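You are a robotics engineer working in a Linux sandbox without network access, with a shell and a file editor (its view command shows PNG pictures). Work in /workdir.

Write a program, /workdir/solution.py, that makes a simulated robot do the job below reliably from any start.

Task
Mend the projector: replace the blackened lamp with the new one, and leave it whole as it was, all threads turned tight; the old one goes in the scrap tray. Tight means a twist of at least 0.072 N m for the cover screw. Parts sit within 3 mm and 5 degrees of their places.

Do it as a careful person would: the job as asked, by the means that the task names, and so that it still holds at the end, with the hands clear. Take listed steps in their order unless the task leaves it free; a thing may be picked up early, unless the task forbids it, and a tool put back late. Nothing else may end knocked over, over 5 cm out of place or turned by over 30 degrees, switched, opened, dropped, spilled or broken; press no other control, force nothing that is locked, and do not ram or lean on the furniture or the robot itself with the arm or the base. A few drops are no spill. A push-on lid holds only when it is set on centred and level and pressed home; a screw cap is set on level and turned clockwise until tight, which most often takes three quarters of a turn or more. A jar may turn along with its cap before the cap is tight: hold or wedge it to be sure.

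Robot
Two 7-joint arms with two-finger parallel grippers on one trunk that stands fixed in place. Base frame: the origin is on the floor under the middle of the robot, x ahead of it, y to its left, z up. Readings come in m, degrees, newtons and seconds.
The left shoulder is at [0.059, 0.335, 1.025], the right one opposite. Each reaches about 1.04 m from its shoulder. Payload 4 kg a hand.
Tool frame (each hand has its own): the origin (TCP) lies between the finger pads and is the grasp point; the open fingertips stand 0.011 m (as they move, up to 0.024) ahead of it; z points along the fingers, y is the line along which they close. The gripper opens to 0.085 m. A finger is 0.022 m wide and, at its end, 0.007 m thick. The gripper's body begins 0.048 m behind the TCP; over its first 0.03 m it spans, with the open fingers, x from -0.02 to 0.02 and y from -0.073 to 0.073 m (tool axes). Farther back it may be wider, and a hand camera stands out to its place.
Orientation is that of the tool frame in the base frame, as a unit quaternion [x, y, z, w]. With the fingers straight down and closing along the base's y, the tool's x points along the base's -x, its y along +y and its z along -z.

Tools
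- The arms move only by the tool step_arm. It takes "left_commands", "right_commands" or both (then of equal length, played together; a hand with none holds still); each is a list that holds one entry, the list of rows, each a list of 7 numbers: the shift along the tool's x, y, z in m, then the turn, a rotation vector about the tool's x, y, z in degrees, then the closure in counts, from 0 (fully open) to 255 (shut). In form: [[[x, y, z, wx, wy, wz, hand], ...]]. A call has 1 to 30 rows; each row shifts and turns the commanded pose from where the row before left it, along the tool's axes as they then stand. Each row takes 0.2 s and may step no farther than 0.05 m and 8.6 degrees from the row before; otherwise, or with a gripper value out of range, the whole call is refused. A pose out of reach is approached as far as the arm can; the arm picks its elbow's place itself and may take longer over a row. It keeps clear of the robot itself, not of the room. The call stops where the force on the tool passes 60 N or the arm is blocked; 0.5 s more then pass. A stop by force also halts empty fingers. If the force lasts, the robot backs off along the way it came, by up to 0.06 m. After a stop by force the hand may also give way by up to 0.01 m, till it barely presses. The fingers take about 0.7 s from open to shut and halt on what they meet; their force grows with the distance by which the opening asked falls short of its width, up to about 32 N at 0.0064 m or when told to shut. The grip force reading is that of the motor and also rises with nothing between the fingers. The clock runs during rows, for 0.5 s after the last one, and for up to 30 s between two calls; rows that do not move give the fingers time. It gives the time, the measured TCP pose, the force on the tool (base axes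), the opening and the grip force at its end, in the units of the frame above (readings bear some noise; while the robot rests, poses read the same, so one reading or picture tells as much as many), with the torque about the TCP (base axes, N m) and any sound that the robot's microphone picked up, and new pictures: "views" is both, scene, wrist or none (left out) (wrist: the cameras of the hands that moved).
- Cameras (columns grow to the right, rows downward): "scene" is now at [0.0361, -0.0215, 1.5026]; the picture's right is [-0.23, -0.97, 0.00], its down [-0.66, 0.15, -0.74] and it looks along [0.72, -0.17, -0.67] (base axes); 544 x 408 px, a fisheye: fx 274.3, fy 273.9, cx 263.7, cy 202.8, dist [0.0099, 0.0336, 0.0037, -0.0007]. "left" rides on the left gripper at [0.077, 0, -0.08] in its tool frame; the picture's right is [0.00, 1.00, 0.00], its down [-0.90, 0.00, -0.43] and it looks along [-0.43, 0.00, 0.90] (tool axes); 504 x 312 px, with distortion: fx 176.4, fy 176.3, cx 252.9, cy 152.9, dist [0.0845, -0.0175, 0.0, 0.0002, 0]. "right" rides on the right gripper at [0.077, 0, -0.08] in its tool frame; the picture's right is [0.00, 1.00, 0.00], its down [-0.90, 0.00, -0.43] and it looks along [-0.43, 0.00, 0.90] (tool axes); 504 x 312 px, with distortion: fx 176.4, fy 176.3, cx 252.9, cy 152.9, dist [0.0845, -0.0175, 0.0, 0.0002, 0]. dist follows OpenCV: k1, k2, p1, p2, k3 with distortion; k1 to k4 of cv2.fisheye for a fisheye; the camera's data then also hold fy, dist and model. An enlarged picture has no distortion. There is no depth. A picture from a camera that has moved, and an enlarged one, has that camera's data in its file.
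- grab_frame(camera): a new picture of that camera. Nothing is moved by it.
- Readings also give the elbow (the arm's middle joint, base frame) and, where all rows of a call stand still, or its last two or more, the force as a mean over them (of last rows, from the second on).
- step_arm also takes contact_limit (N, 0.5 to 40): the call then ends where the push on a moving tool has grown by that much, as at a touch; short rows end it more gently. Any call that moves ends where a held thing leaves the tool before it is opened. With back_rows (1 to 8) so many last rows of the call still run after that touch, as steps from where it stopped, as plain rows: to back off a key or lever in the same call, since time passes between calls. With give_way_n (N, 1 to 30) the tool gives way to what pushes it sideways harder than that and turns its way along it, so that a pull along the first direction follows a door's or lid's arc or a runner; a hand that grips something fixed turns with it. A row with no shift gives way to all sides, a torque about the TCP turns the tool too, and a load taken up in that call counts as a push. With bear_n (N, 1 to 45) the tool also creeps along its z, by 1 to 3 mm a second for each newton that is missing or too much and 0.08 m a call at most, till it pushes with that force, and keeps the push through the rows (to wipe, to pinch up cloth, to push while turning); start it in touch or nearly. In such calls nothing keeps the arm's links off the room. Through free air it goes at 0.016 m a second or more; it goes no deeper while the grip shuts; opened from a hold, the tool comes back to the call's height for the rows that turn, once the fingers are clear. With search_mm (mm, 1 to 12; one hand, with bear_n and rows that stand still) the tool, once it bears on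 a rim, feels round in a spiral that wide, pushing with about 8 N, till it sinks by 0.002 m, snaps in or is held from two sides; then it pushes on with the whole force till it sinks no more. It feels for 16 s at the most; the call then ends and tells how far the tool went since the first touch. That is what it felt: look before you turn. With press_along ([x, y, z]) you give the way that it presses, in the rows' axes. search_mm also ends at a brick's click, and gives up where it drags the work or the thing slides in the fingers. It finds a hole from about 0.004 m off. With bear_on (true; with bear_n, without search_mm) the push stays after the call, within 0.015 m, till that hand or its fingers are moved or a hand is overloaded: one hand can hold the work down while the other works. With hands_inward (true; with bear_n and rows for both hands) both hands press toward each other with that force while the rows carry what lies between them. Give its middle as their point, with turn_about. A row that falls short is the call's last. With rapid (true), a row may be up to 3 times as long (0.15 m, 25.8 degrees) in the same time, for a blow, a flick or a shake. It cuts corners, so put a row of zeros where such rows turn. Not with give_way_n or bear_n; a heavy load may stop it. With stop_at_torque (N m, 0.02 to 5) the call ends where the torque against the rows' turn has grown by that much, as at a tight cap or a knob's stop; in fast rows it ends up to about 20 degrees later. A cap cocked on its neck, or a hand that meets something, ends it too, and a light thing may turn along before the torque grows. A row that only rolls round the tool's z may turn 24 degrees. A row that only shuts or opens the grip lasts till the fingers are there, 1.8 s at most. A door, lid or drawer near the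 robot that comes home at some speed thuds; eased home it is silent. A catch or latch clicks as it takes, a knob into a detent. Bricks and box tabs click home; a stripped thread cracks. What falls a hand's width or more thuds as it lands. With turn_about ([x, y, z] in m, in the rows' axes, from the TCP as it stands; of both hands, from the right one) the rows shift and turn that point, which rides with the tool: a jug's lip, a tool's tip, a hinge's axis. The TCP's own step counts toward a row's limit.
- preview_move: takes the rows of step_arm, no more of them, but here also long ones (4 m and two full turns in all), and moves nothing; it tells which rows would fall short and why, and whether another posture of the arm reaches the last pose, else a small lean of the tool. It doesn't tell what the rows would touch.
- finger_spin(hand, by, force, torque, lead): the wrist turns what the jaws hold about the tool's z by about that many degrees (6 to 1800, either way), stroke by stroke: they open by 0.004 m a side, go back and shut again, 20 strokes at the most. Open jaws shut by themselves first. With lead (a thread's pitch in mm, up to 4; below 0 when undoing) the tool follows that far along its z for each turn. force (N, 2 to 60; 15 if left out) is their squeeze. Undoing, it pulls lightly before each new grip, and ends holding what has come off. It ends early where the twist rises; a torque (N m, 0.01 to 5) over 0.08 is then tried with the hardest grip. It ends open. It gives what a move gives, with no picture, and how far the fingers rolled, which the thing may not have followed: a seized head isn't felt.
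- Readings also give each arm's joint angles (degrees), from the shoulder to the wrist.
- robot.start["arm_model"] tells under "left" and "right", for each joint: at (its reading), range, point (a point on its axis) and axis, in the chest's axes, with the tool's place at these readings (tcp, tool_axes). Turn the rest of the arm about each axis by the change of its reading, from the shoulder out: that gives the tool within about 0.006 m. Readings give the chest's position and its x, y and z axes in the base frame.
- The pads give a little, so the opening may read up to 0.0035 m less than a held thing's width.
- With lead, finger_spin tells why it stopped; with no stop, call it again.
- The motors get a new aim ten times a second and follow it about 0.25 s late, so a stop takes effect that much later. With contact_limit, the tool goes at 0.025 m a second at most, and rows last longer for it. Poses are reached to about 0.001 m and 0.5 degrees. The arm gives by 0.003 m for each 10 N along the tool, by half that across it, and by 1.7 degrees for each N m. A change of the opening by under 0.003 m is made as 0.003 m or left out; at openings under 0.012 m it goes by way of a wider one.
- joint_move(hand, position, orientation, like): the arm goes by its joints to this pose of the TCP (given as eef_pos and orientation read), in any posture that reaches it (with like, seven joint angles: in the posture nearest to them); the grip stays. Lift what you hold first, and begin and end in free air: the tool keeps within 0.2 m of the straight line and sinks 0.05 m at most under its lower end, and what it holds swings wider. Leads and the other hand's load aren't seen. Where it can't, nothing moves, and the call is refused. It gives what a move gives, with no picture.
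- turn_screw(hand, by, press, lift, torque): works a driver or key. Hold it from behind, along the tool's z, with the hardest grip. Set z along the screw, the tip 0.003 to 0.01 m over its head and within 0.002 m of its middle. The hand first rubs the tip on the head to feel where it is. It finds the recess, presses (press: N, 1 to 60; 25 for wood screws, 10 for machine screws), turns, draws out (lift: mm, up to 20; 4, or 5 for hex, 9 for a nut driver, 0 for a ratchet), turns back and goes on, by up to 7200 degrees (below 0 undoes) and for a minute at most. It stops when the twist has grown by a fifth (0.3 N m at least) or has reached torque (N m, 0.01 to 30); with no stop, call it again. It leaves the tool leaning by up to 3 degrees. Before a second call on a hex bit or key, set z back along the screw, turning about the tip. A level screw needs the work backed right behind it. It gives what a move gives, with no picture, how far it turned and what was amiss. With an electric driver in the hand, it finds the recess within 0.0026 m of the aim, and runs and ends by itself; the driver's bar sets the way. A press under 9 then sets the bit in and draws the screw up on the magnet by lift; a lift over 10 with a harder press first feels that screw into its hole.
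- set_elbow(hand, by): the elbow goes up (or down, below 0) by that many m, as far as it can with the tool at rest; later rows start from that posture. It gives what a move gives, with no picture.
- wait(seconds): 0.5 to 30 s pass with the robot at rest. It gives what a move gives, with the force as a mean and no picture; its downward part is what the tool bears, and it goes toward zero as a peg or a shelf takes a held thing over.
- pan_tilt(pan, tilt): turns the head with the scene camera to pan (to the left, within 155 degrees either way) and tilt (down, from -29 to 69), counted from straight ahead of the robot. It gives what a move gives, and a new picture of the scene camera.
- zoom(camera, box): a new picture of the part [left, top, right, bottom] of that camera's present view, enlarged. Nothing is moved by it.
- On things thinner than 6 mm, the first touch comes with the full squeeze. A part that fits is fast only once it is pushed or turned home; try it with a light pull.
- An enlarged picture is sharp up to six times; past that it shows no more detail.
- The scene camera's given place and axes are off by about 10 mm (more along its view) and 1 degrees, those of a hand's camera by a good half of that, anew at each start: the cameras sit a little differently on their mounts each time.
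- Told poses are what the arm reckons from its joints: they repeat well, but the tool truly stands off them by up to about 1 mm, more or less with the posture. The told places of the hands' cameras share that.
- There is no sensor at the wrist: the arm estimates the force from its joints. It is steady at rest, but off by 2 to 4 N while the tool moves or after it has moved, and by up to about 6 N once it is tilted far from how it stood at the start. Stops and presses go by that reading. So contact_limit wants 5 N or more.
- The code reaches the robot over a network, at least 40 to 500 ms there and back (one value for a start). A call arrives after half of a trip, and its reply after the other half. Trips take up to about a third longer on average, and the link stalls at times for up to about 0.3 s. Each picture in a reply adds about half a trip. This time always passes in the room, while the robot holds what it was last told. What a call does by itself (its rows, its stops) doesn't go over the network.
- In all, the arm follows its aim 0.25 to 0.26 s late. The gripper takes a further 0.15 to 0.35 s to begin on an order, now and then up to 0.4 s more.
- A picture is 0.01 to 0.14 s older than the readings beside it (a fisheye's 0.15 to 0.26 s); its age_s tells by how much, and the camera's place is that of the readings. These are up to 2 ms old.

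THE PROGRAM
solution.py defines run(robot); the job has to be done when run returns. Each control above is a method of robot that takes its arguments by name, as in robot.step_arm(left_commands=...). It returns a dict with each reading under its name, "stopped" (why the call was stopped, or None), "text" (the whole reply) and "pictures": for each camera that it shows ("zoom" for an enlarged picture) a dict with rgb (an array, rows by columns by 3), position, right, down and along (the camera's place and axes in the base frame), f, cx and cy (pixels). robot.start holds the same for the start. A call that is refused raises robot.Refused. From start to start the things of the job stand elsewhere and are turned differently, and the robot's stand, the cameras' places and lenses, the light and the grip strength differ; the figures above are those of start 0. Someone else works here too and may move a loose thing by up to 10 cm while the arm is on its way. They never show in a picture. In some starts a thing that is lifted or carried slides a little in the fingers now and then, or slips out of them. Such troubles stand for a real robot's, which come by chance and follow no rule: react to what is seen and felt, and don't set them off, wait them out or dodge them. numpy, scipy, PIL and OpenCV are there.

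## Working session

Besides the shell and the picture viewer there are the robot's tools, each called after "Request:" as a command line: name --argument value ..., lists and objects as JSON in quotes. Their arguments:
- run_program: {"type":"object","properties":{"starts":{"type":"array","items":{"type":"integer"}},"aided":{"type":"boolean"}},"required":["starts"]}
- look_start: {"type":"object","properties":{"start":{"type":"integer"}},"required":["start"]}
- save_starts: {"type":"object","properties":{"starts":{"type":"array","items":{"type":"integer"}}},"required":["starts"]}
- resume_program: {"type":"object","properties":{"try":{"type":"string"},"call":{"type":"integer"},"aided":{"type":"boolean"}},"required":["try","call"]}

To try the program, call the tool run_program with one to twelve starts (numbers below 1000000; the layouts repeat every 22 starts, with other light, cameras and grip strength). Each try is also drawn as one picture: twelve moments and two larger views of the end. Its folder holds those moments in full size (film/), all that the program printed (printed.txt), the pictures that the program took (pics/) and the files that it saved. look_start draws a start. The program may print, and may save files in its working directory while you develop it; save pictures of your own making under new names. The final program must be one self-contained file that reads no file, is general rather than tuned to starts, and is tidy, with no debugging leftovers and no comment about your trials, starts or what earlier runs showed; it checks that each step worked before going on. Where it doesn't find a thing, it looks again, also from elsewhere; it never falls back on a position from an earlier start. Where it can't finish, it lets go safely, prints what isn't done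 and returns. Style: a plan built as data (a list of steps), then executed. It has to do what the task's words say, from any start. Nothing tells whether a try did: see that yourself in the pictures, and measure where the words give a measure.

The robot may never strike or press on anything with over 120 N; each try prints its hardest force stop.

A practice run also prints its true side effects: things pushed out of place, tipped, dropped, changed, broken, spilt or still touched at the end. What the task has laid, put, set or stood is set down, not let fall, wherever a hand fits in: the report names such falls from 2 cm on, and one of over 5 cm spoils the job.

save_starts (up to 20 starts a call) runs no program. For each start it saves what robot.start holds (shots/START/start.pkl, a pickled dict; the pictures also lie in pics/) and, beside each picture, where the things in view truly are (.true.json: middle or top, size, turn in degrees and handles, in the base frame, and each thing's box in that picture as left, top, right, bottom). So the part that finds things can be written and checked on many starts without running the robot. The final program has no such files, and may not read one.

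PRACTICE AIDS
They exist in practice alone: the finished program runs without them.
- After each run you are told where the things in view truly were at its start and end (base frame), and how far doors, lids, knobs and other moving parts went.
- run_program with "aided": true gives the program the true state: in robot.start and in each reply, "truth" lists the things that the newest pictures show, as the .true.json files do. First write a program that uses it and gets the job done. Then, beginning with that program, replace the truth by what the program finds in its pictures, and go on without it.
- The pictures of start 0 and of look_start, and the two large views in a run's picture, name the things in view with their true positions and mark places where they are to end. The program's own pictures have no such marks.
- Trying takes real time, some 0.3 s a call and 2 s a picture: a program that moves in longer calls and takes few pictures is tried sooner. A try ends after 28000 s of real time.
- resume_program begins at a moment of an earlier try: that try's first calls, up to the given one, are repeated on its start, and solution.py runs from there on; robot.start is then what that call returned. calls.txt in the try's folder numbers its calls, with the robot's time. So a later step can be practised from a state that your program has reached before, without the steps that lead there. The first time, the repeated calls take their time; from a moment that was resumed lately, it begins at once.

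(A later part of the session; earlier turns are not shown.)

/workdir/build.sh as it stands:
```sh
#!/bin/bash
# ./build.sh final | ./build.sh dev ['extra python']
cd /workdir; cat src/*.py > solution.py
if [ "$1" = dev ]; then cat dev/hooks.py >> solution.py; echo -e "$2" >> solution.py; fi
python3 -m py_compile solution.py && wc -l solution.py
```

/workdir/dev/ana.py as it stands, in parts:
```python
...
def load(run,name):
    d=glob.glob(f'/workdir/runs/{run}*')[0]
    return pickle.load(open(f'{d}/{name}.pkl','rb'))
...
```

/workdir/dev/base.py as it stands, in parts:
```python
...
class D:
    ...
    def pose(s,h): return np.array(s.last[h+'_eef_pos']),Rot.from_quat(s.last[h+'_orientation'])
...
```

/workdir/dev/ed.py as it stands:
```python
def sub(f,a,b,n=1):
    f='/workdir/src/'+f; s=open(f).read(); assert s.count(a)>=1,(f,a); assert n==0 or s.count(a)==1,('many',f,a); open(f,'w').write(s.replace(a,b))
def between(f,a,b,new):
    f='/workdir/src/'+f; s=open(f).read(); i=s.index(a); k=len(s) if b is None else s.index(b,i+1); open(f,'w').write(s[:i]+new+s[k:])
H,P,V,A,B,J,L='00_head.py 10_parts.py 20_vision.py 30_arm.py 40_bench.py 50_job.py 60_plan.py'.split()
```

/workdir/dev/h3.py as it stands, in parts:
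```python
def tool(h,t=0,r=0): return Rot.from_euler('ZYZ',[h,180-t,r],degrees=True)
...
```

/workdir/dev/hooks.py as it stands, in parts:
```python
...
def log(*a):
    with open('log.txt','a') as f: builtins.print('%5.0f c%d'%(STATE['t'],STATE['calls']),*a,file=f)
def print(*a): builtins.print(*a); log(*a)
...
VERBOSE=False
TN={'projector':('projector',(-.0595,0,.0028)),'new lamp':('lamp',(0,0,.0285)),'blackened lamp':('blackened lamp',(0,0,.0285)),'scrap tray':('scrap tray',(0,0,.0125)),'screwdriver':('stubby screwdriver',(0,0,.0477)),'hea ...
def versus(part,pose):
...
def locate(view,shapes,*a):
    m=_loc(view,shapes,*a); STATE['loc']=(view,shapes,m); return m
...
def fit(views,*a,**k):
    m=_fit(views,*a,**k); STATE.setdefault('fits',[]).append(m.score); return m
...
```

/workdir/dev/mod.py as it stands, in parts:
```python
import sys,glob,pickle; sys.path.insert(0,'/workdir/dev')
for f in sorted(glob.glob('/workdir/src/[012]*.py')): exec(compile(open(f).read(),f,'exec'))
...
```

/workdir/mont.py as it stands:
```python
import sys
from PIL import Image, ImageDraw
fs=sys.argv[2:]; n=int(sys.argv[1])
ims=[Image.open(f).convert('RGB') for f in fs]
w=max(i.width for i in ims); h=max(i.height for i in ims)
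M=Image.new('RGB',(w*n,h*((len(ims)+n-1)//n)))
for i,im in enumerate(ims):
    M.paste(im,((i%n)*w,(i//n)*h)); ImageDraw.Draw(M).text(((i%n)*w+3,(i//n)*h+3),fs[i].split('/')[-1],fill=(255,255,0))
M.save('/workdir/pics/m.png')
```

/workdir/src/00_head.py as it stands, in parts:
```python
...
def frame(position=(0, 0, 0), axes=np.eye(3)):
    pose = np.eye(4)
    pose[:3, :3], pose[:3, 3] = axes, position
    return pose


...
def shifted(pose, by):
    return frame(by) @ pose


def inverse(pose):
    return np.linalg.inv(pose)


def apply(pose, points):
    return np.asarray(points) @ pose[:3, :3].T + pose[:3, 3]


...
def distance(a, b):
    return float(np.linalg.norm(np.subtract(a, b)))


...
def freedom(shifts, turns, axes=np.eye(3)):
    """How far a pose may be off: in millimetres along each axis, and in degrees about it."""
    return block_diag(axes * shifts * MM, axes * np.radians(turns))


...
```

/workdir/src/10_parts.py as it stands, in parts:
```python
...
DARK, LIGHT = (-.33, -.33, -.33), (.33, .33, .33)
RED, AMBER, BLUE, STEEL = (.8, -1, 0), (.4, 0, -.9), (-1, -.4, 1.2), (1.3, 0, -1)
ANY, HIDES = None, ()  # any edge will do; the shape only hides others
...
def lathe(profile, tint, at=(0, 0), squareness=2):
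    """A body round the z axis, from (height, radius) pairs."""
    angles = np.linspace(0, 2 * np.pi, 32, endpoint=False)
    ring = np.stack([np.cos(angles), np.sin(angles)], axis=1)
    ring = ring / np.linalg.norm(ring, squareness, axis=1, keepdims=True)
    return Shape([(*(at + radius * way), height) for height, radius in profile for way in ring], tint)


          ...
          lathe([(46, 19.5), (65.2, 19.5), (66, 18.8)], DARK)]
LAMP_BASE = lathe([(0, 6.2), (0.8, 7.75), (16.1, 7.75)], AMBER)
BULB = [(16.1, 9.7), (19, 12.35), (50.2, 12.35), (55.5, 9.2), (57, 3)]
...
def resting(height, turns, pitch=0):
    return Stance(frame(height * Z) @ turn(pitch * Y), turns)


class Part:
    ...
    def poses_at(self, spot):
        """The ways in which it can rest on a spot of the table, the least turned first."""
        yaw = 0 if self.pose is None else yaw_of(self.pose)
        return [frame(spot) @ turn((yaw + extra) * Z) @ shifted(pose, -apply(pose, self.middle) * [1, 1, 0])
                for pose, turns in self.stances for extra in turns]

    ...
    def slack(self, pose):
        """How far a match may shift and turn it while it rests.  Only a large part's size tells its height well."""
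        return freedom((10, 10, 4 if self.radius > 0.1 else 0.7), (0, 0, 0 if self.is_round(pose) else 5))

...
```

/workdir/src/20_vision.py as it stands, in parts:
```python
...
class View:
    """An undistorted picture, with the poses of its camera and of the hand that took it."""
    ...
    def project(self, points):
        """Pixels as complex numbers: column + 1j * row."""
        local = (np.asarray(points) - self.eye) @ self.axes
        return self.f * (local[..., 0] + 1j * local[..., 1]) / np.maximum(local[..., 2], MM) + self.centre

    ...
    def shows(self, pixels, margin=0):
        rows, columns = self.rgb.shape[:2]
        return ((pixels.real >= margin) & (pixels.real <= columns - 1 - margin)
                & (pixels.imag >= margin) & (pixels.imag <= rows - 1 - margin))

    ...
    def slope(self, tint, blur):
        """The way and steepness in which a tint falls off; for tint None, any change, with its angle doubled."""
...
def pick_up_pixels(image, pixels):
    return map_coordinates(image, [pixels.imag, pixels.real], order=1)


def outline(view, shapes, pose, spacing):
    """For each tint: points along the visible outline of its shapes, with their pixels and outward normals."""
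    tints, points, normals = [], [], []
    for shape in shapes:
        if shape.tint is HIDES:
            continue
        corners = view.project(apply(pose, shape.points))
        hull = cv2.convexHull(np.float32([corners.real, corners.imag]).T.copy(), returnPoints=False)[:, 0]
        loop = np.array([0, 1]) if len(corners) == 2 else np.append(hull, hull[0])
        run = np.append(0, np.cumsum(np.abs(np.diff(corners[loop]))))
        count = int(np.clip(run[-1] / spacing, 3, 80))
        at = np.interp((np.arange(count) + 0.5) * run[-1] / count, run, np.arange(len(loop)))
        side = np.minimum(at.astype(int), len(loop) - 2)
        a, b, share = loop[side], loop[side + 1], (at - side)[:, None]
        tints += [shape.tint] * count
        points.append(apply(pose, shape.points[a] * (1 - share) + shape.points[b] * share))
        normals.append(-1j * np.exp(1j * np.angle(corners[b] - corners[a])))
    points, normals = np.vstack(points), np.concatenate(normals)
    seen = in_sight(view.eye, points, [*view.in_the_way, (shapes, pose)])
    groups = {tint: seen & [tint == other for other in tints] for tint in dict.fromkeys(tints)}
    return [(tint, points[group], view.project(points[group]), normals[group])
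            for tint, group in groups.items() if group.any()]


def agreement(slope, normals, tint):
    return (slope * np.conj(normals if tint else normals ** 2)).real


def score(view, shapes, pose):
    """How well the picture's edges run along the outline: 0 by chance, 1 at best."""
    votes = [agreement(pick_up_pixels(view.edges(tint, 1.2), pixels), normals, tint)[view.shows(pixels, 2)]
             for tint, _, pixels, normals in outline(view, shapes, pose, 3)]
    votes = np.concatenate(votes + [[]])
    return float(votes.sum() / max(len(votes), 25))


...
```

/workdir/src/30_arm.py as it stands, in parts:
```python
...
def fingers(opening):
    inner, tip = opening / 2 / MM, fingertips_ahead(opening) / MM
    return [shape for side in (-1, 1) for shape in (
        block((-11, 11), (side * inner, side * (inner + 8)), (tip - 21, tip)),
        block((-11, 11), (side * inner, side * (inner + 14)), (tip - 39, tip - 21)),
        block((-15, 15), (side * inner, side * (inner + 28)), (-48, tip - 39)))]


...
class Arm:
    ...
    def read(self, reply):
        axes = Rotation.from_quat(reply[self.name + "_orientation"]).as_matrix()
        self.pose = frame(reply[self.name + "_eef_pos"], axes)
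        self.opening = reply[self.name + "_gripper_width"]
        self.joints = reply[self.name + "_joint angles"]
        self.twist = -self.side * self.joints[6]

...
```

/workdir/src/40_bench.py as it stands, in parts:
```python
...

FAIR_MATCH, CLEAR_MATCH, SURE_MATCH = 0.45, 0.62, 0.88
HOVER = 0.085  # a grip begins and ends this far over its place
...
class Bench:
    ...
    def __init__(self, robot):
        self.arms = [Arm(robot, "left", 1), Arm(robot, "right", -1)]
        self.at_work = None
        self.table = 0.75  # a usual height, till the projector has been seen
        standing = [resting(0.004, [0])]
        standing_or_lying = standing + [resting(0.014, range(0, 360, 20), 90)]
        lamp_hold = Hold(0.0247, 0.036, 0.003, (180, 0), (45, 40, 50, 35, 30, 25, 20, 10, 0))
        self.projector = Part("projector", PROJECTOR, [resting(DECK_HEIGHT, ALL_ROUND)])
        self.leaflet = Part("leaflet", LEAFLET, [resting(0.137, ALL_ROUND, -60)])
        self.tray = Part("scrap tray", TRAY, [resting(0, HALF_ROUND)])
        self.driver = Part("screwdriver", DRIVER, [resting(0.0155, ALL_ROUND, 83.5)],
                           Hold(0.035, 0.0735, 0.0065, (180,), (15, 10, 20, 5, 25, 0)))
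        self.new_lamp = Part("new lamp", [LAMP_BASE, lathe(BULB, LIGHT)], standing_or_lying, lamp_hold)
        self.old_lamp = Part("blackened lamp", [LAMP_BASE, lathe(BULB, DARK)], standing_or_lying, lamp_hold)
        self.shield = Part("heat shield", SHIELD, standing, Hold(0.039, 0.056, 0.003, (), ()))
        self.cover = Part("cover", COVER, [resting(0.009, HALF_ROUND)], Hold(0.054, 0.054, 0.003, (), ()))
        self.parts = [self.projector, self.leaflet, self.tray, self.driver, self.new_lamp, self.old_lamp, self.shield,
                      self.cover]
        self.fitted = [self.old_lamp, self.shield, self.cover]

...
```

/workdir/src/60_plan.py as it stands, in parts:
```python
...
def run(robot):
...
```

```bash
cd /workdir && for s in 0 13; do sed -n '/STEP make room/,$p' runs/033_start$s/log.txt | grep -v sightings | cut -c1-200; done
```

```text
   46 c45 STEP make room round the screwdriver real 42
   46 c45   grasp screwdriver cost 0.0 right [ 0.6681 -0.1609  0.7788] tilt 15 posture [   0.655   62.286   68.233 -113.61 ]
   46 c45 STEP break the cover screws loose real 42
   52 c49   examine right projector v028 score 0.99 [ 0.6458 -0.0035  0.8064] d 0.24 err [-0.4  0.5 -0.8] yaw -82.1/-82.0 tilt 0.0/0
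   52 c50   slots 0 v029 score 0.85 bearing 8.1 off [0.  0.5] true [8.0] [(-82.0, 0, 0.887, [0.4, -0.4])]
   58 c54   examine right projector v030 score 0.98 [ 0.6455 -0.0036  0.807 ] d 0.23 err [-0.6  0.3 -0.2] yaw -82.1/-82.0 tilt 0.0/0
   58 c55   slots 1 v031 score 0.86 bearing 8.0 off [ 0.2 -0.6] true [8.0] [(-82.0, 0, 0.887, [0.3, -0.5])]
   58 c55   grasp screwdriver cost 0.0 right [ 0.6681 -0.1609  0.7788] tilt 15 posture [   0.655   62.286   68.233 -113.61 ]
   67 c59   examine right screwdriver v032 score 0.77 [ 0.6767 -0.2362  0.7559] d 0.21 err [-1.   0.9 -2.7] yaw 95.8/-84.0 tilt 83.5/0
   80 c68   seen screwdriver v033 scores [0.7 0.7] ('vs grip', array([-0.4, -0.4,  0.1]), array([ 0.1,  0.1, -0.2]), 'err [-1.2  1.3 -2.9] yaw 96.0/-83.0 tilt 83.6/0')
   84 c70   taken screwdriver w 0.0356 g 32.1 j [36.0, 59.5, 37.2, 51.6, -16.7, 78.1, -94.8]
   89 c73   examine right projector v034 score 0.79 [ 0.6458 -0.0025  0.8068] d 0.28 err [-0.3  1.4 -0.4] yaw -82.2/-82.0 tilt 0.0/0
   91 c75     preview every row is in reach
   96 c77   seen screwdriver v035 scores [0.88 0.88] ('vs grip', array([-0.7, -0.4,  0.9]), array([ 0.1,  0.7, -0.2]), 'err [3.7 0.7 1.5] yaw -4.9/-177.0 tilt 1.1/83')
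   96 c77   grip screwdriver origin moved [-0.2  0.   0.3] turn [-0.   0.6  0.1] w 0.0356 new err [3.5 1.1 1.2] yaw -4.9/-177.0 tilt 1.0/83 old err [2.7 1.2 1.1] yaw -4.9/-177.0 tilt 0.5/83
  104 c83     right 11 {'contact_limit': 5} [0.6513, -0.0351, 0.9643] F [0.0, 0.8, 0.2] w 0.0356 g 31.7 j [89, 67, 76, 109, -153, 9, -95] stopped in row 9 (right hand): the force on the tool changed b
  110 c84     right 25 {'bear_n': 6} [0.656, -0.0472, 0.964] F [-2.1, -0.7, 5.0] w 0.0356 g 32.2 j [52, 67, 78, 114, -138, 98, -65]  
  118 c90   examine right projector v036 score 0.99 [ 0.6459 -0.0029  0.8073] d 0.28 err [-0.3  1.   0.1] yaw -82.1/-82.0 tilt 0.0/0
  121 c92     preview every row is in reach
  125 c94   seen screwdriver v037 scores [0.87 0.87] ('vs grip', array([-0.2, -0.3, -0.2]), array([ 0.1,  1.1, -0.1]), 'err [3.4 0.8 1.2] yaw -5.0/-177.0 tilt 1.3/83')
  125 c94   grip screwdriver origin moved [ 0.5  0.2 -1.1] turn [-0.   1.   0.1] w 0.0356 new err [3.1 1.2 0.9] yaw -5.0/-177.0 tilt 1.2/83 old err [3.5 1.1 1. ] yaw -5.0/-177.0 tilt 0.2/83
  131 c97     right 11 {'contact_limit': 5} [0.6115, 0.0322, 0.9641] F [1.5, -0.1, -0.2] w 0.0356 g 31.2 j [96, 67, 74, 104, -160, -4, -92] stopped in row 9 (right hand): the force on the tool changed
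  136 c98     right 25 {'bear_n': 6} [0.6164, 0.0205, 0.964] F [-1.5, -0.4, 6.7] w 0.0356 g 31.8 j [65, 67, 78, 119, -143, 91, -66]  
  148 c105   seen screwdriver v038 scores [0.83 0.84] ('vs grip', array([ 0.1, -0.2, -1.2]), array([ 0.,  1., -0.]), 'err [-0.1  1.2 -3.7] yaw 96.0/-83.0 tilt 84.7/1')
  148 c105   grip screwdriver origin moved [ 0.7  0.3 -2.1] turn [-0.1  0.9  0.2] w 0.0356 new err [-0.4  0.8 -3.5] yaw 95.8/-83.0 tilt 84.6/1 old err [-0.3  0.9 -4.9] yaw 96.0/-83.0 tilt 83.6/1
  163 c112     right 29 {'contact_limit': 6} [0.6687, -0.1605, 0.7783] F [1.4, 2.3, 0.8] w 0.0356 g 31.4 j [46, 78, 78, 58, -62, 83, -74] stopped in row 23 (right hand): the force on the tool changed 
  170 c117   examine right screwdriver v039 score 0.81 [ 0.6771 -0.2363  0.7558] d 0.20 err [-0.9  1.8 -2.8] yaw 96.0/-83.0 tilt 83.5/0
  176 c121   examine right projector v040 score 0.99 [ 0.6454 -0.0029  0.8071] d 0.23 err [-0.7  1.  -0.1] yaw -82.2/-82.0 tilt 0.0/0
  176 c122   slots 0 v041 score 0.88 bearing 51.1 off [-0.2  0.4] true [52.0] [(-38.0, 0, 0.888, [0.7, 0.0])]
  181 c126   examine right projector v042 score 0.98 [ 0.6454 -0.0032  0.807 ] d 0.23 err [-0.8  0.7 -0.2] yaw -82.1/-82.0 tilt 0.0/0
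  181 c127   slots 1 v043 score 0.87 bearing 50.8 off [ 0.1 -0.6] true [51.0] [(-39.0, 0, 0.888, [0.5, -0.9])]
  181 c127 STEP undo the first screw real 167
  187 c131   examine right projector v044 score 0.97 [ 0.6455 -0.003   0.8064] d 0.23 err [-0.6  0.9 -0.8] yaw -82.2/-82.0 tilt 0.0/0
  195 c134     right 19 {'contact_limit': 6} [0.6546, -0.0185, 0.907] F [-0.7, 3.6, 2.4] w 0.0 g 21.5 j [43, 65, 62, 38, -53, 94, 16] stopped in row 18 (right hand): the force on the tool changed by a
  202 c138     right 19 {'contact_limit': 6} [0.6653, -0.0365, 0.9111] F [-0.1, 2.1, 0.6] w 0.0 g 21.6 j [41, 64, 61, 38, -52, 94, 18] stopped in row 15 (right hand): the force on the tool changed by 
  314 c179     right 19 {'contact_limit': 6} [0.6654, -0.0375, 0.9142] F [0.9, 2.5, 1.4] w 0.0 g 22.1 j [16, 63, -43, 34, 37, 90, -12] stopped in row 11 (right hand): the force on the tool changed by 
  319 c182   spin 0 1 7 height 3.1 seated 4.1
  319 c182 STEP undo the second screw real 302
  329 c187   examine left projector v045 score 0.54 [ 0.6462 -0.0047  0.808 ] d 0.22 err [ 0.5 -0.7  0.8] yaw -82.6/-82.0 tilt 0.0/0
  329 c189   examine left projector v047 score 0.54 [ 0.6462 -0.0047  0.8078] d 0.22 err [ 0.5 -0.7  0.6] yaw -82.6/-82.0 tilt 0.0/0
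  329 c190   examine left projector v048 score 0.39 [ 0.4871 -0.0139  0.8066] d 0.30 err [-210.4  -69.3   -0.6] yaw 0.4/-82.0 tilt 0.0/0
  329 c191   examine left projector v049 score 0.22 [0.5907 0.2292 0.8063] d 0.33 err [-69.6 229.4  -0.9] yaw -68.1/-82.0 tilt 0.0/0
  342 c195   examine right projector v050 score 0.54 [ 0.6457 -0.0037  0.8069] d 0.50 err [-0.   0.3 -0.3] yaw -82.5/-82.0 tilt 0.0/0
  342 c196   examine right projector v051 score 0.54 [ 0.6457 -0.0036  0.807 ] d 0.50 err [-0.   0.4 -0.2] yaw -82.5/-82.0 tilt 0.0/0
  349 c204   examine left projector v053 score 0.98 [ 0.6469 -0.0047  0.8089] d 0.41 err [ 1.1 -0.7  1.7] yaw -82.5/-82.0 tilt 0.0/0
  358 c207   examine left projector v054 score 0.54 [ 0.6461 -0.0043  0.8081] d 0.22 err [ 0.5 -0.3  0.9] yaw -82.6/-82.0 tilt 0.0/0
  358 c209   examine left projector v056 score 0.54 [ 0.646  -0.0043  0.8078] d 0.22 err [ 0.4 -0.3  0.6] yaw -82.6/-82.0 tilt 0.0/0
  358 c210   examine left projector v057 score 0.12 [0.5915 0.2281 0.808 ] d 0.33 err [-68.4 228.4   0.8] yaw -68.4/-82.0 tilt 0.0/0
  358 c211   examine left projector v058 score 0.36 [ 0.4937 -0.0225  0.8144] d 0.29 err [-203.1  -86.6    7.2] yaw 8.8/-82.0 tilt 0.0/0
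  371 c215   examine right projector v059 score 0.55 [ 0.6456 -0.004   0.8068] d 0.50 err [-0.1  0.  -0.4] yaw -82.5/-82.0 tilt 0.0/0
  371 c216   examine right projector v060 score 0.55 [ 0.6455 -0.0038  0.8071] d 0.50 err [-0.2  0.2 -0.1] yaw -82.5/-82.0 tilt 0.0/0
  378 c224   examine left projector v062 score 0.98 [ 0.6468 -0.0044  0.8089] d 0.42 err [ 1.  -0.4  1.7] yaw -82.5/-82.0 tilt 0.0/0
  388 c227   examine left projector v063 score 0.54 [ 0.6463 -0.0044  0.8079] d 0.22 err [ 0.5 -0.5  0.7] yaw -82.6/-82.0 tilt 0.0/0
  388 c229   examine left projector v065 score 0.54 [ 0.6462 -0.0043  0.8077] d 0.22 err [ 0.5 -0.3  0.5] yaw -82.5/-82.0 tilt 0.0/0
  388 c230   examine left projector v066 score 0.08 [0.6531 0.0307 0.8177] d 0.21 err [-43.  -37.1  10.5] yaw 12.4/-82.0 tilt 0.0/0
  388 c231   examine left projector v067 score 0.12 [0.6047 0.2285 0.8081] d 0.33 err [-58.9 227.2   0.9] yaw -64.5/-82.0 tilt 0.0/0
  400 c235   examine right projector v068 score 0.56 [ 0.6455 -0.0042  0.8071] d 0.50 err [-0.3 -0.2 -0.1] yaw -82.5/-82.0 tilt 0.0/0
  400 c236   examine right projector v069 score 0.56 [ 0.6455 -0.004   0.8073] d 0.50 err [-0.2 -0.   0.1] yaw -82.5/-82.0 tilt 0.0/0
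  407 c244   examine left projector v071 score 0.98 [ 0.6471 -0.005   0.8089] d 0.42 err [ 1.3 -1.1  1.7] yaw -82.4/-82.0 tilt 0.0/0
  417 c247   examine left projector v072 score 0.54 [ 0.6462 -0.0046  0.8078] d 0.22 err [ 0.5 -0.6  0.6] yaw -82.5/-82.0 tilt 0.0/0
  417 c249   examine left projector v074 score 0.54 [ 0.6462 -0.0046  0.8077] d 0.22 err [ 0.5 -0.6  0.5] yaw -82.6/-82.0 tilt 0.0/0
  417 c250   examine left projector v075 score 0.21 [0.5964 0.2287 0.8088] d 0.33 err [-63.8 228.9   1.6] yaw -68.1/-82.0 tilt 0.0/0
  417 c251   examine left projector v076 score 0.09 [ 0.4902 -0.0467  0.8068] d 0.30 err [-206.1 -113.5   -0.4] yaw 11.5/-82.0 tilt 0.0/0
  429 c255   examine right projector v077 score 0.56 [ 0.6452 -0.0039  0.8069] d 0.50 err [-0.5  0.1 -0.3] yaw -82.5/-82.0 tilt 0.0/0
  429 c256   examine right projector v078 score 0.57 [ 0.6452 -0.004   0.8072] d 0.50 err [-0.5  0.  -0. ] yaw -82.6/-82.0 tilt 0.0/0
  436 c264   examine left projector v080 score 0.98 [ 0.6471 -0.0051  0.8083] d 0.42 err [ 1.3 -1.1  1.1] yaw -82.5/-82.0 tilt 0.0/0
  436 c264 TROUBLE the projector is not where it was seen ['undo_screw', 'g', 'spin', 'approach']
  436 c264 Could not undo the second screw: the projector is not where it was seen.
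  436 c264 END real 391
   52 c41 STEP make room round the screwdriver real 40
   65 c48   spots v021 [[0.52, 0.47], [0.56, 0.53], [0.5, 0.53], [0.6, 0.57], [0.66, 0.59], [0.53, 0.58], [0.61, 0.63], [0.56, 0.33], [0.55, 0.64], [0.74, -0.36], [0.55, 0.42], [0.68, -0.36]]
   65 c48   grasp new lamp cost 0.0 left [ 0.5952 -0.046   0.7921] tilt 0 posture [ 0.662 61.371 66.57  35.397]
   65 c48   grasp new lamp cost 0.0 left [ 0.5952 -0.046   0.7921] tilt 0 posture [ 0.662 61.371 66.57  35.397]
   76 c52   examine left new lamp v022 score 0.56 [ 0.5931 -0.0444  0.7443] d 0.22 err [-0.9 -0.4 -3.2] yaw 0.0/70.0 tilt 0.0/0
   76 c54   examine left new lamp v024 score 0.38 [ 0.6899 -0.034   0.7442] d 0.21 err [95.9 10.  -3.3] yaw 0.0/70.0 tilt 0.0/0
   76 c55   examine left new lamp v025 score 0.34 [ 0.5307 -0.0226  0.7546] d 0.24 err [-37.8   8.7 -21.4] yaw -26.4/70.0 tilt 90.0/0
   76 c56   examine left new lamp v026 score 0.57 [ 0.5931 -0.0443  0.7444] d 0.22 err [-0.9 -0.3 -3.1] yaw 0.0/70.0 tilt 0.0/0
   84 c60   examine left new lamp v027 score 0.68 [ 0.5966 -0.0438  0.7444] d 0.30 err [ 2.6  0.2 -3.1] yaw 0.0/70.0 tilt 0.0/0
   84 c60   grasp new lamp cost 0.0 left [ 0.5966 -0.0438  0.7922] tilt 0 posture [ 0.662 61.34  66.552 35.169]
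   90 c64   examine left new lamp v028 score 0.55 [ 0.5935 -0.0444  0.7444] d 0.22 err [-0.5 -0.4 -3.1] yaw 0.0/70.0 tilt 0.0/0
   90 c66   examine left new lamp v030 score 0.58 [0.3938 0.0938 0.7543] d 0.36 err [-200.4  109.3  -21.7] yaw -90.3/70.0 tilt 90.0/0
   90 c67   examine left new lamp v031 score 0.59 [0.4042 0.0927 0.7541] d 0.35 err [-194.7  108.7  -21.9] yaw -99.9/70.0 tilt 90.0/0
   90 c68   examine left new lamp v032 score 0.55 [ 0.5935 -0.0443  0.7443] d 0.22 err [-0.5 -0.3 -3.2] yaw 0.0/70.0 tilt 0.0/0
  104 c73   examine right new lamp v033 score 0.30 [0.412  0.1031 0.7542] d 0.29 err [-183.   118.6  -21.8] yaw -91.9/70.0 tilt 90.0/0
  105 c75   examine right new lamp v034 score 0.30 [0.4084 0.1057 0.7542] d 0.30 err [-187.   121.3  -21.8] yaw -92.9/70.0 tilt 90.0/0
  111 c79   examine right new lamp v035 score 0.70 [ 0.5952 -0.0421  0.7446] d 0.30 err [ 1.2  1.9 -2.9] yaw 0.0/70.0 tilt 0.0/0
  111 c79   grasp new lamp cost 0.0 left [ 0.5952 -0.0421  0.7923] tilt 0 posture [ 0.66  61.    66.147 35.115]
  124 c84   examine left new lamp v036 score 0.57 [ 0.5933 -0.0444  0.7446] d 0.22 err [-0.7 -0.4 -2.9] yaw 0.0/70.0 tilt 0.0/0
  124 c86   examine left new lamp v038 score 0.57 [ 0.5933 -0.0443  0.7445] d 0.22 err [-0.7 -0.3 -3. ] yaw 0.0/70.0 tilt 0.0/0
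  124 c87   examine left new lamp v039 score 0.35 [ 0.6942 -0.0332  0.7442] d 0.21 err [100.2  10.8  -3.3] yaw 0.0/70.0 tilt 0.0/0
  124 c88   examine left new lamp v040 score 0.28 [ 0.5882 -0.049   0.7542] d 0.21 err [-32.4   5.2 -21.8] yaw 159.1/70.0 tilt 90.0/0
  132 c92   examine left new lamp v041 score 0.69 [ 0.5968 -0.0435  0.7445] d 0.30 err [ 2.8  0.5 -3. ] yaw 0.0/70.0 tilt 0.0/0
  132 c92   grasp new lamp cost 0.0 left [ 0.5968 -0.0435  0.7922] tilt 0 posture [ 0.662 61.348 66.572 35.138]
  138 c96   examine left new lamp v042 score 0.55 [ 0.5935 -0.0445  0.7446] d 0.22 err [-0.5 -0.5 -2.9] yaw 0.0/70.0 tilt 0.0/0
  138 c98   examine left new lamp v044 score 0.58 [ 0.5934 -0.0445  0.7444] d 0.22 err [-0.6 -0.5 -3.1] yaw 0.0/70.0 tilt 0.0/0
  138 c99   examine left new lamp v045 score 0.41 [ 0.6914 -0.0336  0.7442] d 0.21 err [97.4 10.4 -3.3] yaw 0.0/70.0 tilt 0.0/0
  138 c100   examine left new lamp v046 score 0.41 [ 0.4716 -0.0581  0.7542] d 0.28 err [-125.3  -42.4  -21.8] yaw -95.7/70.0 tilt 90.0/0
  146 c104   examine left new lamp v047 score 0.66 [ 0.5964 -0.0436  0.7444] d 0.30 err [ 2.4  0.4 -3.1] yaw 0.0/70.0 tilt 0.0/0
  146 c104 TROUBLE the new lamp is not where it was seen ['free_the_driver', 'bring_nearer', 'carry', 'g', 'take', 'approach']
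  146 c104 Could not make room round the screwdriver: the new lamp is not where it was seen.
  146 c104 END real 106
```

```bash
cd /workdir && sed -i "s/'stubby screwdriver',(0,0,.0477)/'stubby screwdriver',(-.0028,0,.0477)/" dev/hooks.py && python3 mont.py 3 runs/033_start0/v045*.jpg runs/033_start0/v050*.jpg runs/033_start0/v053*.jpg runs/033_start13/v022*.jpg runs/033_start13/v027*.jpg runs/033_start13/v031*.jpg
```

```text
(no output)
```

View /workdir/pics/m.png

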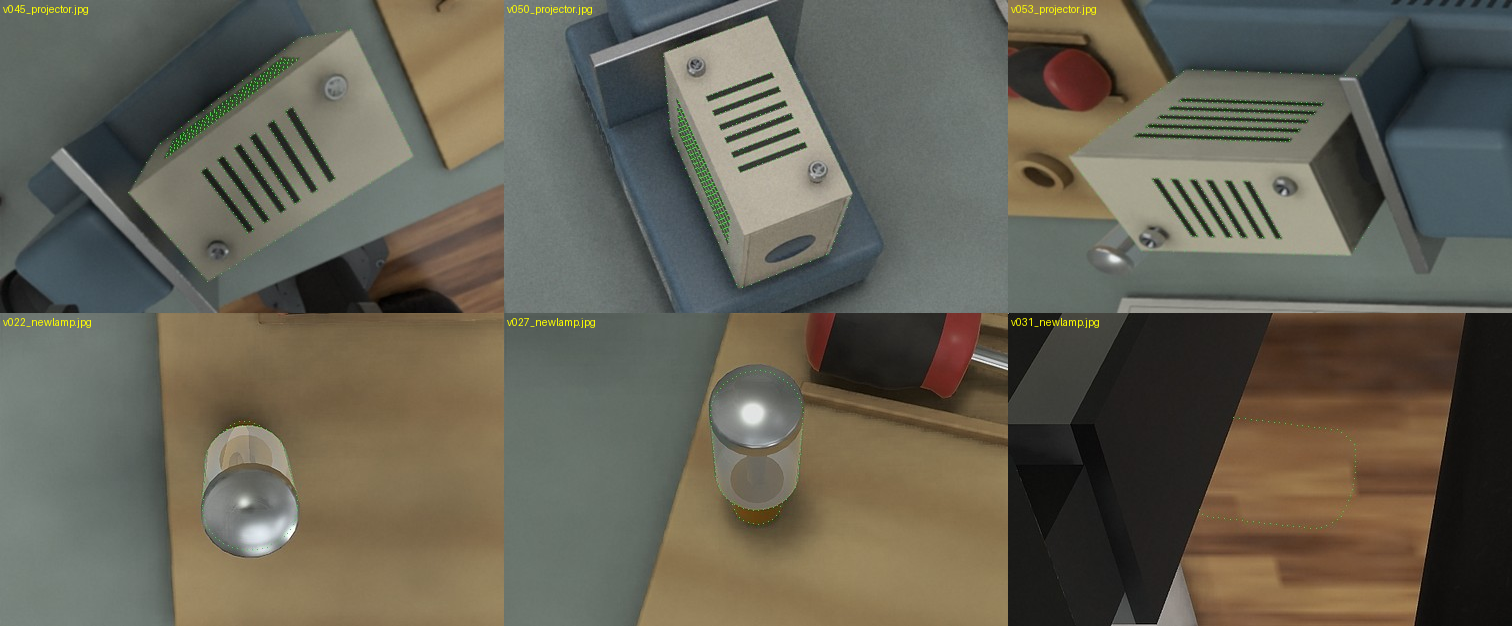

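```bash
cd /workdir && python3 - <<'E'
import sys; sys.path.insert(0,'/workdir/dev')
from ed import *
sub(V,'''        count = int(np.clip(run[-1] / spacing, 3, 80))
''','''        area = abs(np.sum(corners[loop[:-1]].conj() * corners[loop[1:]]).imag) / 2
        if len(corners) > 2 and not shape.solid and area < 1.7 * run[-1]:
            continue  # a patch too thin to be made out
        count = int(np.clip(run[-1] / spacing, 3, 80))
''')
sub(V,'''    points, normals = np.vstack(points), np.concatenate(normals)
''','''    if not tints:
        return []
    points, normals = np.vstack(points), np.concatenate(normals)
''')
E
cat > dev/off.py <<'E'
import sys,glob,pickle,time
for f in sorted(glob.glob('/workdir/src/[0123]*.py')): exec(compile(open(f).read(),f,'exec'))
from PIL import Image
np.set_printoptions(precision=4,suppress=True,linewidth=160)
def LV(f):
    d=pickle.load(open(f,'rb')); v=View(d['pic'],d['hand'],inverse(d['hand'])@d['camera']); v.raw=d['pic']['rgb']; v.pose=d['pose']; v.truth=d['truth']; v.name=f.split('runs/')[1][:-4]; v.in_the_way=[(fingers(0.085),v.hand)]; return v
def draw(v,shapes,pose,k=1):
    im=cv2.resize(v.raw,None,fx=k,fy=k,interpolation=cv2.INTER_CUBIC)
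    for t,_,px,n in outline(v,shapes,pose,5):
        for u in px:
            if abs(u)<3000: cv2.circle(im,(int(round((u.real+.5)*k-.5)),int(round((u.imag+.5)*k-.5))),0 if k==1 else 1,(0,255,0),-1)
    return im
def crop(v,im,pose,mid,r,k):
    c=(v.project(apply(pose,mid))+.5)*k; r=int(r); im=cv2.copyMakeBorder(im,r,r,r,r,cv2.BORDER_CONSTANT); return im[int(c.imag):int(c.imag)+2*r,int(c.real):int(c.real)+2*r]
def mont(ims,n,name='m'):
    h=max(i.shape[0] for i in ims); w=max(i.shape[1] for i in ims); M=np.zeros((h*((len(ims)+n-1)//n),w*n,3),np.uint8)
    for i,im in enumerate(ims): M[h*(i//n):h*(i//n)+im.shape[0],w*(i%n):w*(i%n)+im.shape[1]]=im
    Image.fromarray(M).save(f'/workdir/pics/{name}.png')
def true_lamp(v,name='lamp'):
    t=v.truth.get(name)
    if not t: return None
    t=t[0]
    if t['tilt']<10: return frame(np.array(t['centre'])-.0285*Z)
E
cat > /tmp/a.py <<'E'
exec(open('/workdir/dev/off.py').read())
vs=[LV(f) for f in sorted(glob.glob('/workdir/runs/03[0-3]*/v*newlamp.pkl'))]
print(len(vs))
near=[v for v in vs if true_lamp(v) is not None and distance(v.pose[:3,3],true_lamp(v)[:3,3])<.008 and distance(v.eye,v.pose[:3,3])<.35]
print([v.name for v in near]); print(near[0].truth['lamp'])
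seen=set(); ims=[]
for v in near:
    key=tuple(v.eye.round(1))
    if key in seen: continue
    seen.add(key); P=true_lamp(v); S=[LAMP_BASE,lathe(BULB,ANY),lathe(BULB[2:],ANY)]
    P=fit([v],S,P,freedom((2,2,0),(0,0,0))).pose
    ims.append(crop(v,draw(v,S,P,2),P,(0,0,.03),200,2))
mont(ims[:8],4)
E
python3 /tmp/a.py
```

```text
67
['030_start0/v024_newlamp', '030_start1/v019_newlamp', '030_start13/v020_newlamp', '031_start0/v024_newlamp', '031_start13/v015_newlamp', '032_start13/v015_newlamp', '033_start0/v027_newlamp', '033_start13/v015_newlamp', '033_start13/v022_newlamp', '033_start13/v026_newlamp', '033_start13/v027_newlamp', '033_start13/v028_newlamp', '033_start13/v032_newlamp', '033_start13/v035_newlamp', '033_start13/v036_newlamp', '033_start13/v038_newlamp', '033_start13/v041_newlamp', '033_start13/v042_newlamp', '033_start13/v044_newlamp', '033_start13/v047_newlamp']
[{'name': 'lamp', 'centre': [0.787, -0.163, 0.776], 'size': [0.025, 0.025, 0.057], 'yaw': 168.0, 'tilt': 0, 'foot_top_z': [0.748, 0.805]}]
```

View /workdir/pics/m.png

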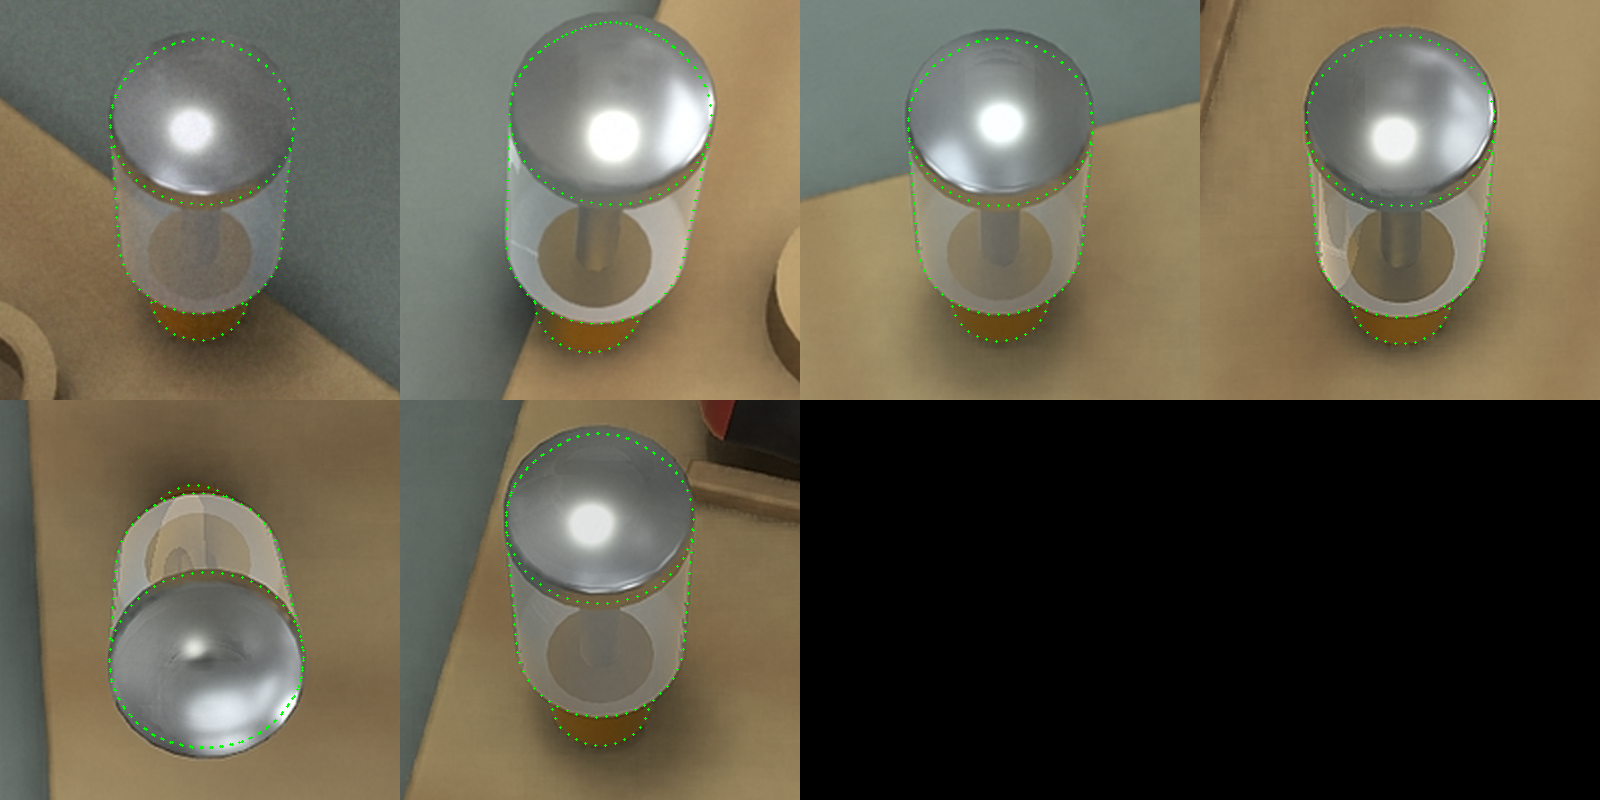

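```bash
cd /workdir && cat >> dev/off.py <<'E'
def tune(make,g,views,poses,slack,steps=(.6,.3,.15)):
    g=np.array(g,float)
    def sc(g,poses):
        t=0
        for v,P in zip(views,poses):
            for tint,_,px,n in outline(v,make(g),P,2):
                ok=v.shows(px,2); s=agreement(pick_up_pixels(v.slope(tint,1.2),px),n,tint)[ok]; t+=np.sqrt(np.maximum(s,0)).mean()*ok.sum()**.5 if ok.any() else 0
        return t
    for st in steps:
        poses=[fit([v],make(g),P,slack).pose for v,P in zip(views,poses)]; b=sc(g,poses)
        for _ in range(3):
          for i in range(len(g)):
            for d in(st,-st):
                h=g.copy(); h[i]+=d; s=sc(h,poses)
                if s>b: b,g=s,h; break
    return g,poses
E
cat > /tmp/a.py <<'E'
exec(open('/workdir/dev/off.py').read())
vs=[LV(f) for f in sorted(glob.glob('/workdir/runs/03[0-3]*/v*newlamp.pkl'))]
near=[v for v in vs if true_lamp(v) is not None and distance(v.pose[:3,3],true_lamp(v)[:3,3])<.008 and distance(v.eye,v.pose[:3,3])<.35]
near=list({tuple(v.eye.round(1)):v for v in near}.values())
def make(g,t1=ANY): return [lathe([(0,6.2),(g[0],7.75),(16.1,7.75)],AMBER),lathe([(16.1,9.7),(g[1],g[2]),(g[3],g[2])],t1),lathe([(g[3],g[4]),(g[5],g[4]),(55.5,9.2),(57,3)],ANY)]
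g,ps=tune(make,[.8,19,12.35,50.2,12.5,52.6],near,[shifted(true_lamp(v),.0003*Z) for v in near],freedom((2,2,0),(0,0,0)))
print(g)
S=make(g)
for v,P in zip(near,ps):
    m=fit([v],S,shifted(P,-.003*Z),freedom((10,10,4),(0,0,0))); print(v.name,round(score(v,S,P),2),round(score(v,make(g,LIGHT),P),2),(m.pose-true_lamp(v))[:3,3]*1000)
for t1 in(ANY,LIGHT):
  part=Part('l',make(g,t1),[resting(0.004,[0]),resting(.014,range(0,360,20),90)])
  out=[]
  for v in vs:
    mid=apply(v.pose,part.middle); m=locate(v,part.shapes,part.poses_at([*mid[:2],.7405]),.02,part.slack)
    t=v.truth.get('lamp'); ok=t and distance(apply(m.pose,part.middle),t[0]['centre'])<.012
    out.append((bool(ok),round(m.score,2),round(distance(v.eye,mid),1)))
  print('true',sorted((d,s) for o,s,d in out if o)); print('false',sorted((s for o,s,d in out if not o),reverse=True))
E
python3 /tmp/a.py
```

```text
[ 0.5  19.15 12.35 48.85 12.35 52.75]
033_start0/v027_newlamp 0.84 0.78 [-0.2393 -0.5126 -0.3829]
030_start1/v019_newlamp 0.88 0.85 [ 0.0247 -0.417   1.0499]
033_start13/v035_newlamp 0.88 0.82 [0.6714 0.2571 0.5855]
033_start13/v015_newlamp 0.93 0.85 [ 0.7803 -0.3643  0.1935]
033_start13/v044_newlamp 0.91 0.85 [-0.1042 -0.3694 -1.2735]
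033_start13/v047_newlamp 0.93 0.87 [0.7363 0.0144 0.2733]
true [(0.2, 0.86), (0.2, 0.86), (0.2, 0.86), (0.2, 0.86), (0.2, 0.86), (0.2, 0.87), (0.2, 0.88), (0.2, 0.88), (0.3, 0.77), (0.3, 0.8), (0.3, 0.81), (0.3, 0.83), (0.3, 0.83), (0.3, 0.88), (0.3, 0.91), (0.3, 0.92), (0.3, 0.92), (0.3, 0.92), (0.3, 0.93), (0.3, 0.94), (0.4, 0.92), (0.4, 0.92), (0.4, 0.92), (0.5, 0.73), (0.5, 0.74), (0.5, 0.79), (0.5, 0.79), (0.5, 0.89), (0.5, 0.89), (0.6, 0.78), (0.6, 0.8), (0.6, 0.81), (0.6, 0.82), (0.6, 0.89)]
false [0.41, 0.41, 0.4, 0.39, 0.38, 0.35, 0.34, 0.34, 0.34, 0.34, 0.32, 0.32, 0.32, 0.32, 0.32, 0.32, 0.31, 0.31, 0.31, 0.31, 0.3, 0.29, 0.29, 0.29, 0.28, 0.27, 0.27, 0.26, 0.25, 0.24, 0.22, 0.2, 0.19]
true [(0.2, 0.81), (0.2, 0.81), (0.2, 0.82), (0.2, 0.82), (0.2, 0.82), (0.2, 0.83), (0.2, 0.83), (0.2, 0.84), (0.3, 0.74), (0.3, 0.74), (0.3, 0.75), (0.3, 0.77), (0.3, 0.78), (0.3, 0.84), (0.3, 0.85), (0.3, 0.86), (0.3, 0.87), (0.3, 0.87), (0.3, 0.87), (0.3, 0.88), (0.4, 0.88), (0.4, 0.89), (0.4, 0.89), (0.5, 0.71), (0.5, 0.72), (0.5, 0.75), (0.5, 0.75), (0.5, 0.88), (0.5, 0.88), (0.6, 0.79), (0.6, 0.79), (0.6, 0.8), (0.6, 0.82), (0.6, 0.91)]
false [0.42, 0.42, 0.4, 0.39, 0.38, 0.37, 0.37, 0.37, 0.36, 0.36, 0.35, 0.34, 0.33, 0.32, 0.32, 0.32, 0.31, 0.31, 0.31, 0.31, 0.3, 0.3, 0.3, 0.3, 0.29, 0.28, 0.27, 0.27, 0.26, 0.26, 0.25, 0.22, 0.21]
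```

```bash
cd /workdir && python3 - <<'E'
import sys; sys.path.insert(0,'/workdir/dev')
from ed import *
between(P,'LAMP_BASE =','TRAY =','''LAMP_ENDS = [lathe([(0, 6.2), (0.6, 7.75), (16.1, 7.75)], AMBER),
             lathe([(48.9, 12.35), (52.7, 12.35), (55.5, 9.2), (57, 3)], ANY)]
BULB = [(16.1, 9.7), (19.1, 12.35), (48.9, 12.35)]
''')
sub(B,'[LAMP_BASE, lathe(BULB, LIGHT)]','[*LAMP_ENDS, lathe(BULB, LIGHT)]')
sub(B,'[LAMP_BASE, lathe(BULB, DARK)]','[*LAMP_ENDS, lathe(BULB, DARK)]')
sub(P,'0.1 else 0.7','0.1 else 1.5')
sub(B,'0.45, 0.62, 0.88','0.45, 0.6, 0.85')
E
./build.sh dev 'ATTEMPTS=1'
cat > lg.sh <<'E'
#!/bin/bash
# lg.sh RUN START FROMPATTERN [grep -v pattern] [head]
sed -n "/$3/,\$p" /workdir/runs/$1_start$2/log.txt | grep -Ev "${4:-sightings}" | sed -E 's/ stopped in row ([0-9]+) \((left|right) hand\): the force on the tool.*/ TOUCH \1/; s/  +/ /g' | cut -c1-${W:-190} | head -${5:-60}
E
```

```text
1442 solution.py
```

Request:
run_program --starts '[0,13]' --aided true

```text
start 0: the program ran to its end; ended at 1706 s after 922 calls; force stops 0; side effects: none; picture: runs/034_start0/film.png
truly, at the start (base frame, m): projector middle [0.638, 0.055, 0.81], turned -82.0 degrees; lamp middle [0.787, -0.163, 0.776], turned 168.0 degrees; lamp cover middle [0.646, -0.004, 0.843], turned -82.0 degrees; cover screw middle [0.666, -0.038, 0.882], turned -82.0 degrees; cover screw middle [0.626, 0.03, 0.882], turned -82.0 degrees; scrap tray top [0.707, 0.282, 0.744], turned -72.0 degrees; scrap tray middle [0.707, 0.282, 0.752], turned -72.0 degrees; stubby screwdriver middle [0.673, -0.19, 0.764], turned -84.0 degrees; projector board middle [0.675, -0.25, 0.75], turned -84.0 degrees
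truly, at the end (base frame, m): projector middle [0.638, 0.055, 0.81], turned -82.0 degrees; lamp middle [0.646, -0.004, 0.835], turned 101.0 degrees; lamp cover middle [0.645, -0.005, 0.843], turned -83.0 degrees; cover screw middle [0.665, -0.038, 0.882], turned -148.0 degrees; cover screw middle [0.626, 0.029, 0.882], turned -29.0 degrees; blackened lamp middle [0.705, 0.283, 0.772], turned -72.0 degrees; scrap tray top [0.707, 0.282, 0.744], turned -72.0 degrees; scrap tray middle [0.707, 0.282, 0.752], turned -72.0 degrees; projector board middle [0.675, -0.251, 0.75], turned -83.0 degrees; stubby screwdriver middle [0.676, -0.192, 0.764], turned -80.0 degrees
The projector is mended.

start 13: the program ran to its end; ended at 586 s after 337 calls; force stops 0; side effects: none; picture: runs/034_start13/film.png
truly, at the start (base frame, m): projector middle [0.701, 0.141, 0.81], turned -77.0 degrees; lamp middle [0.594, -0.044, 0.776], turned 70.0 degrees; lamp cover middle [0.714, 0.083, 0.843], turned -77.0 degrees; scrap tray top [0.724, 0.377, 0.744], turned -110.0 degrees; stubby screwdriver middle [0.655, -0.092, 0.764], turned -89.0 degrees; projector board middle [0.651, -0.152, 0.75], turned -89.0 degrees
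truly, at the end (base frame, m): projector middle [0.701, 0.141, 0.81], turned -77.0 degrees; lamp middle [0.52, 0.467, 0.768], turned 70.0 degrees; lamp cover middle [0.714, 0.083, 0.843], turned -77.0 degrees; cover screw middle [0.691, 0.115, 0.882], turned -77.0 degrees; scrap tray top [0.724, 0.377, 0.744], turned -110.0 degrees; scrap tray middle [0.724, 0.377, 0.752], turned -110.0 degrees; projector leaflet middle [0.975, 0.17, 0.873], turned -91.0 degrees; stubby screwdriver middle [0.656, -0.091, 0.764], turned -91.0 degrees; projector board middle [0.65, -0.152, 0.75], turned -89.0 degrees
Could not break the cover screws loose: the driver does not turn the screws.
```

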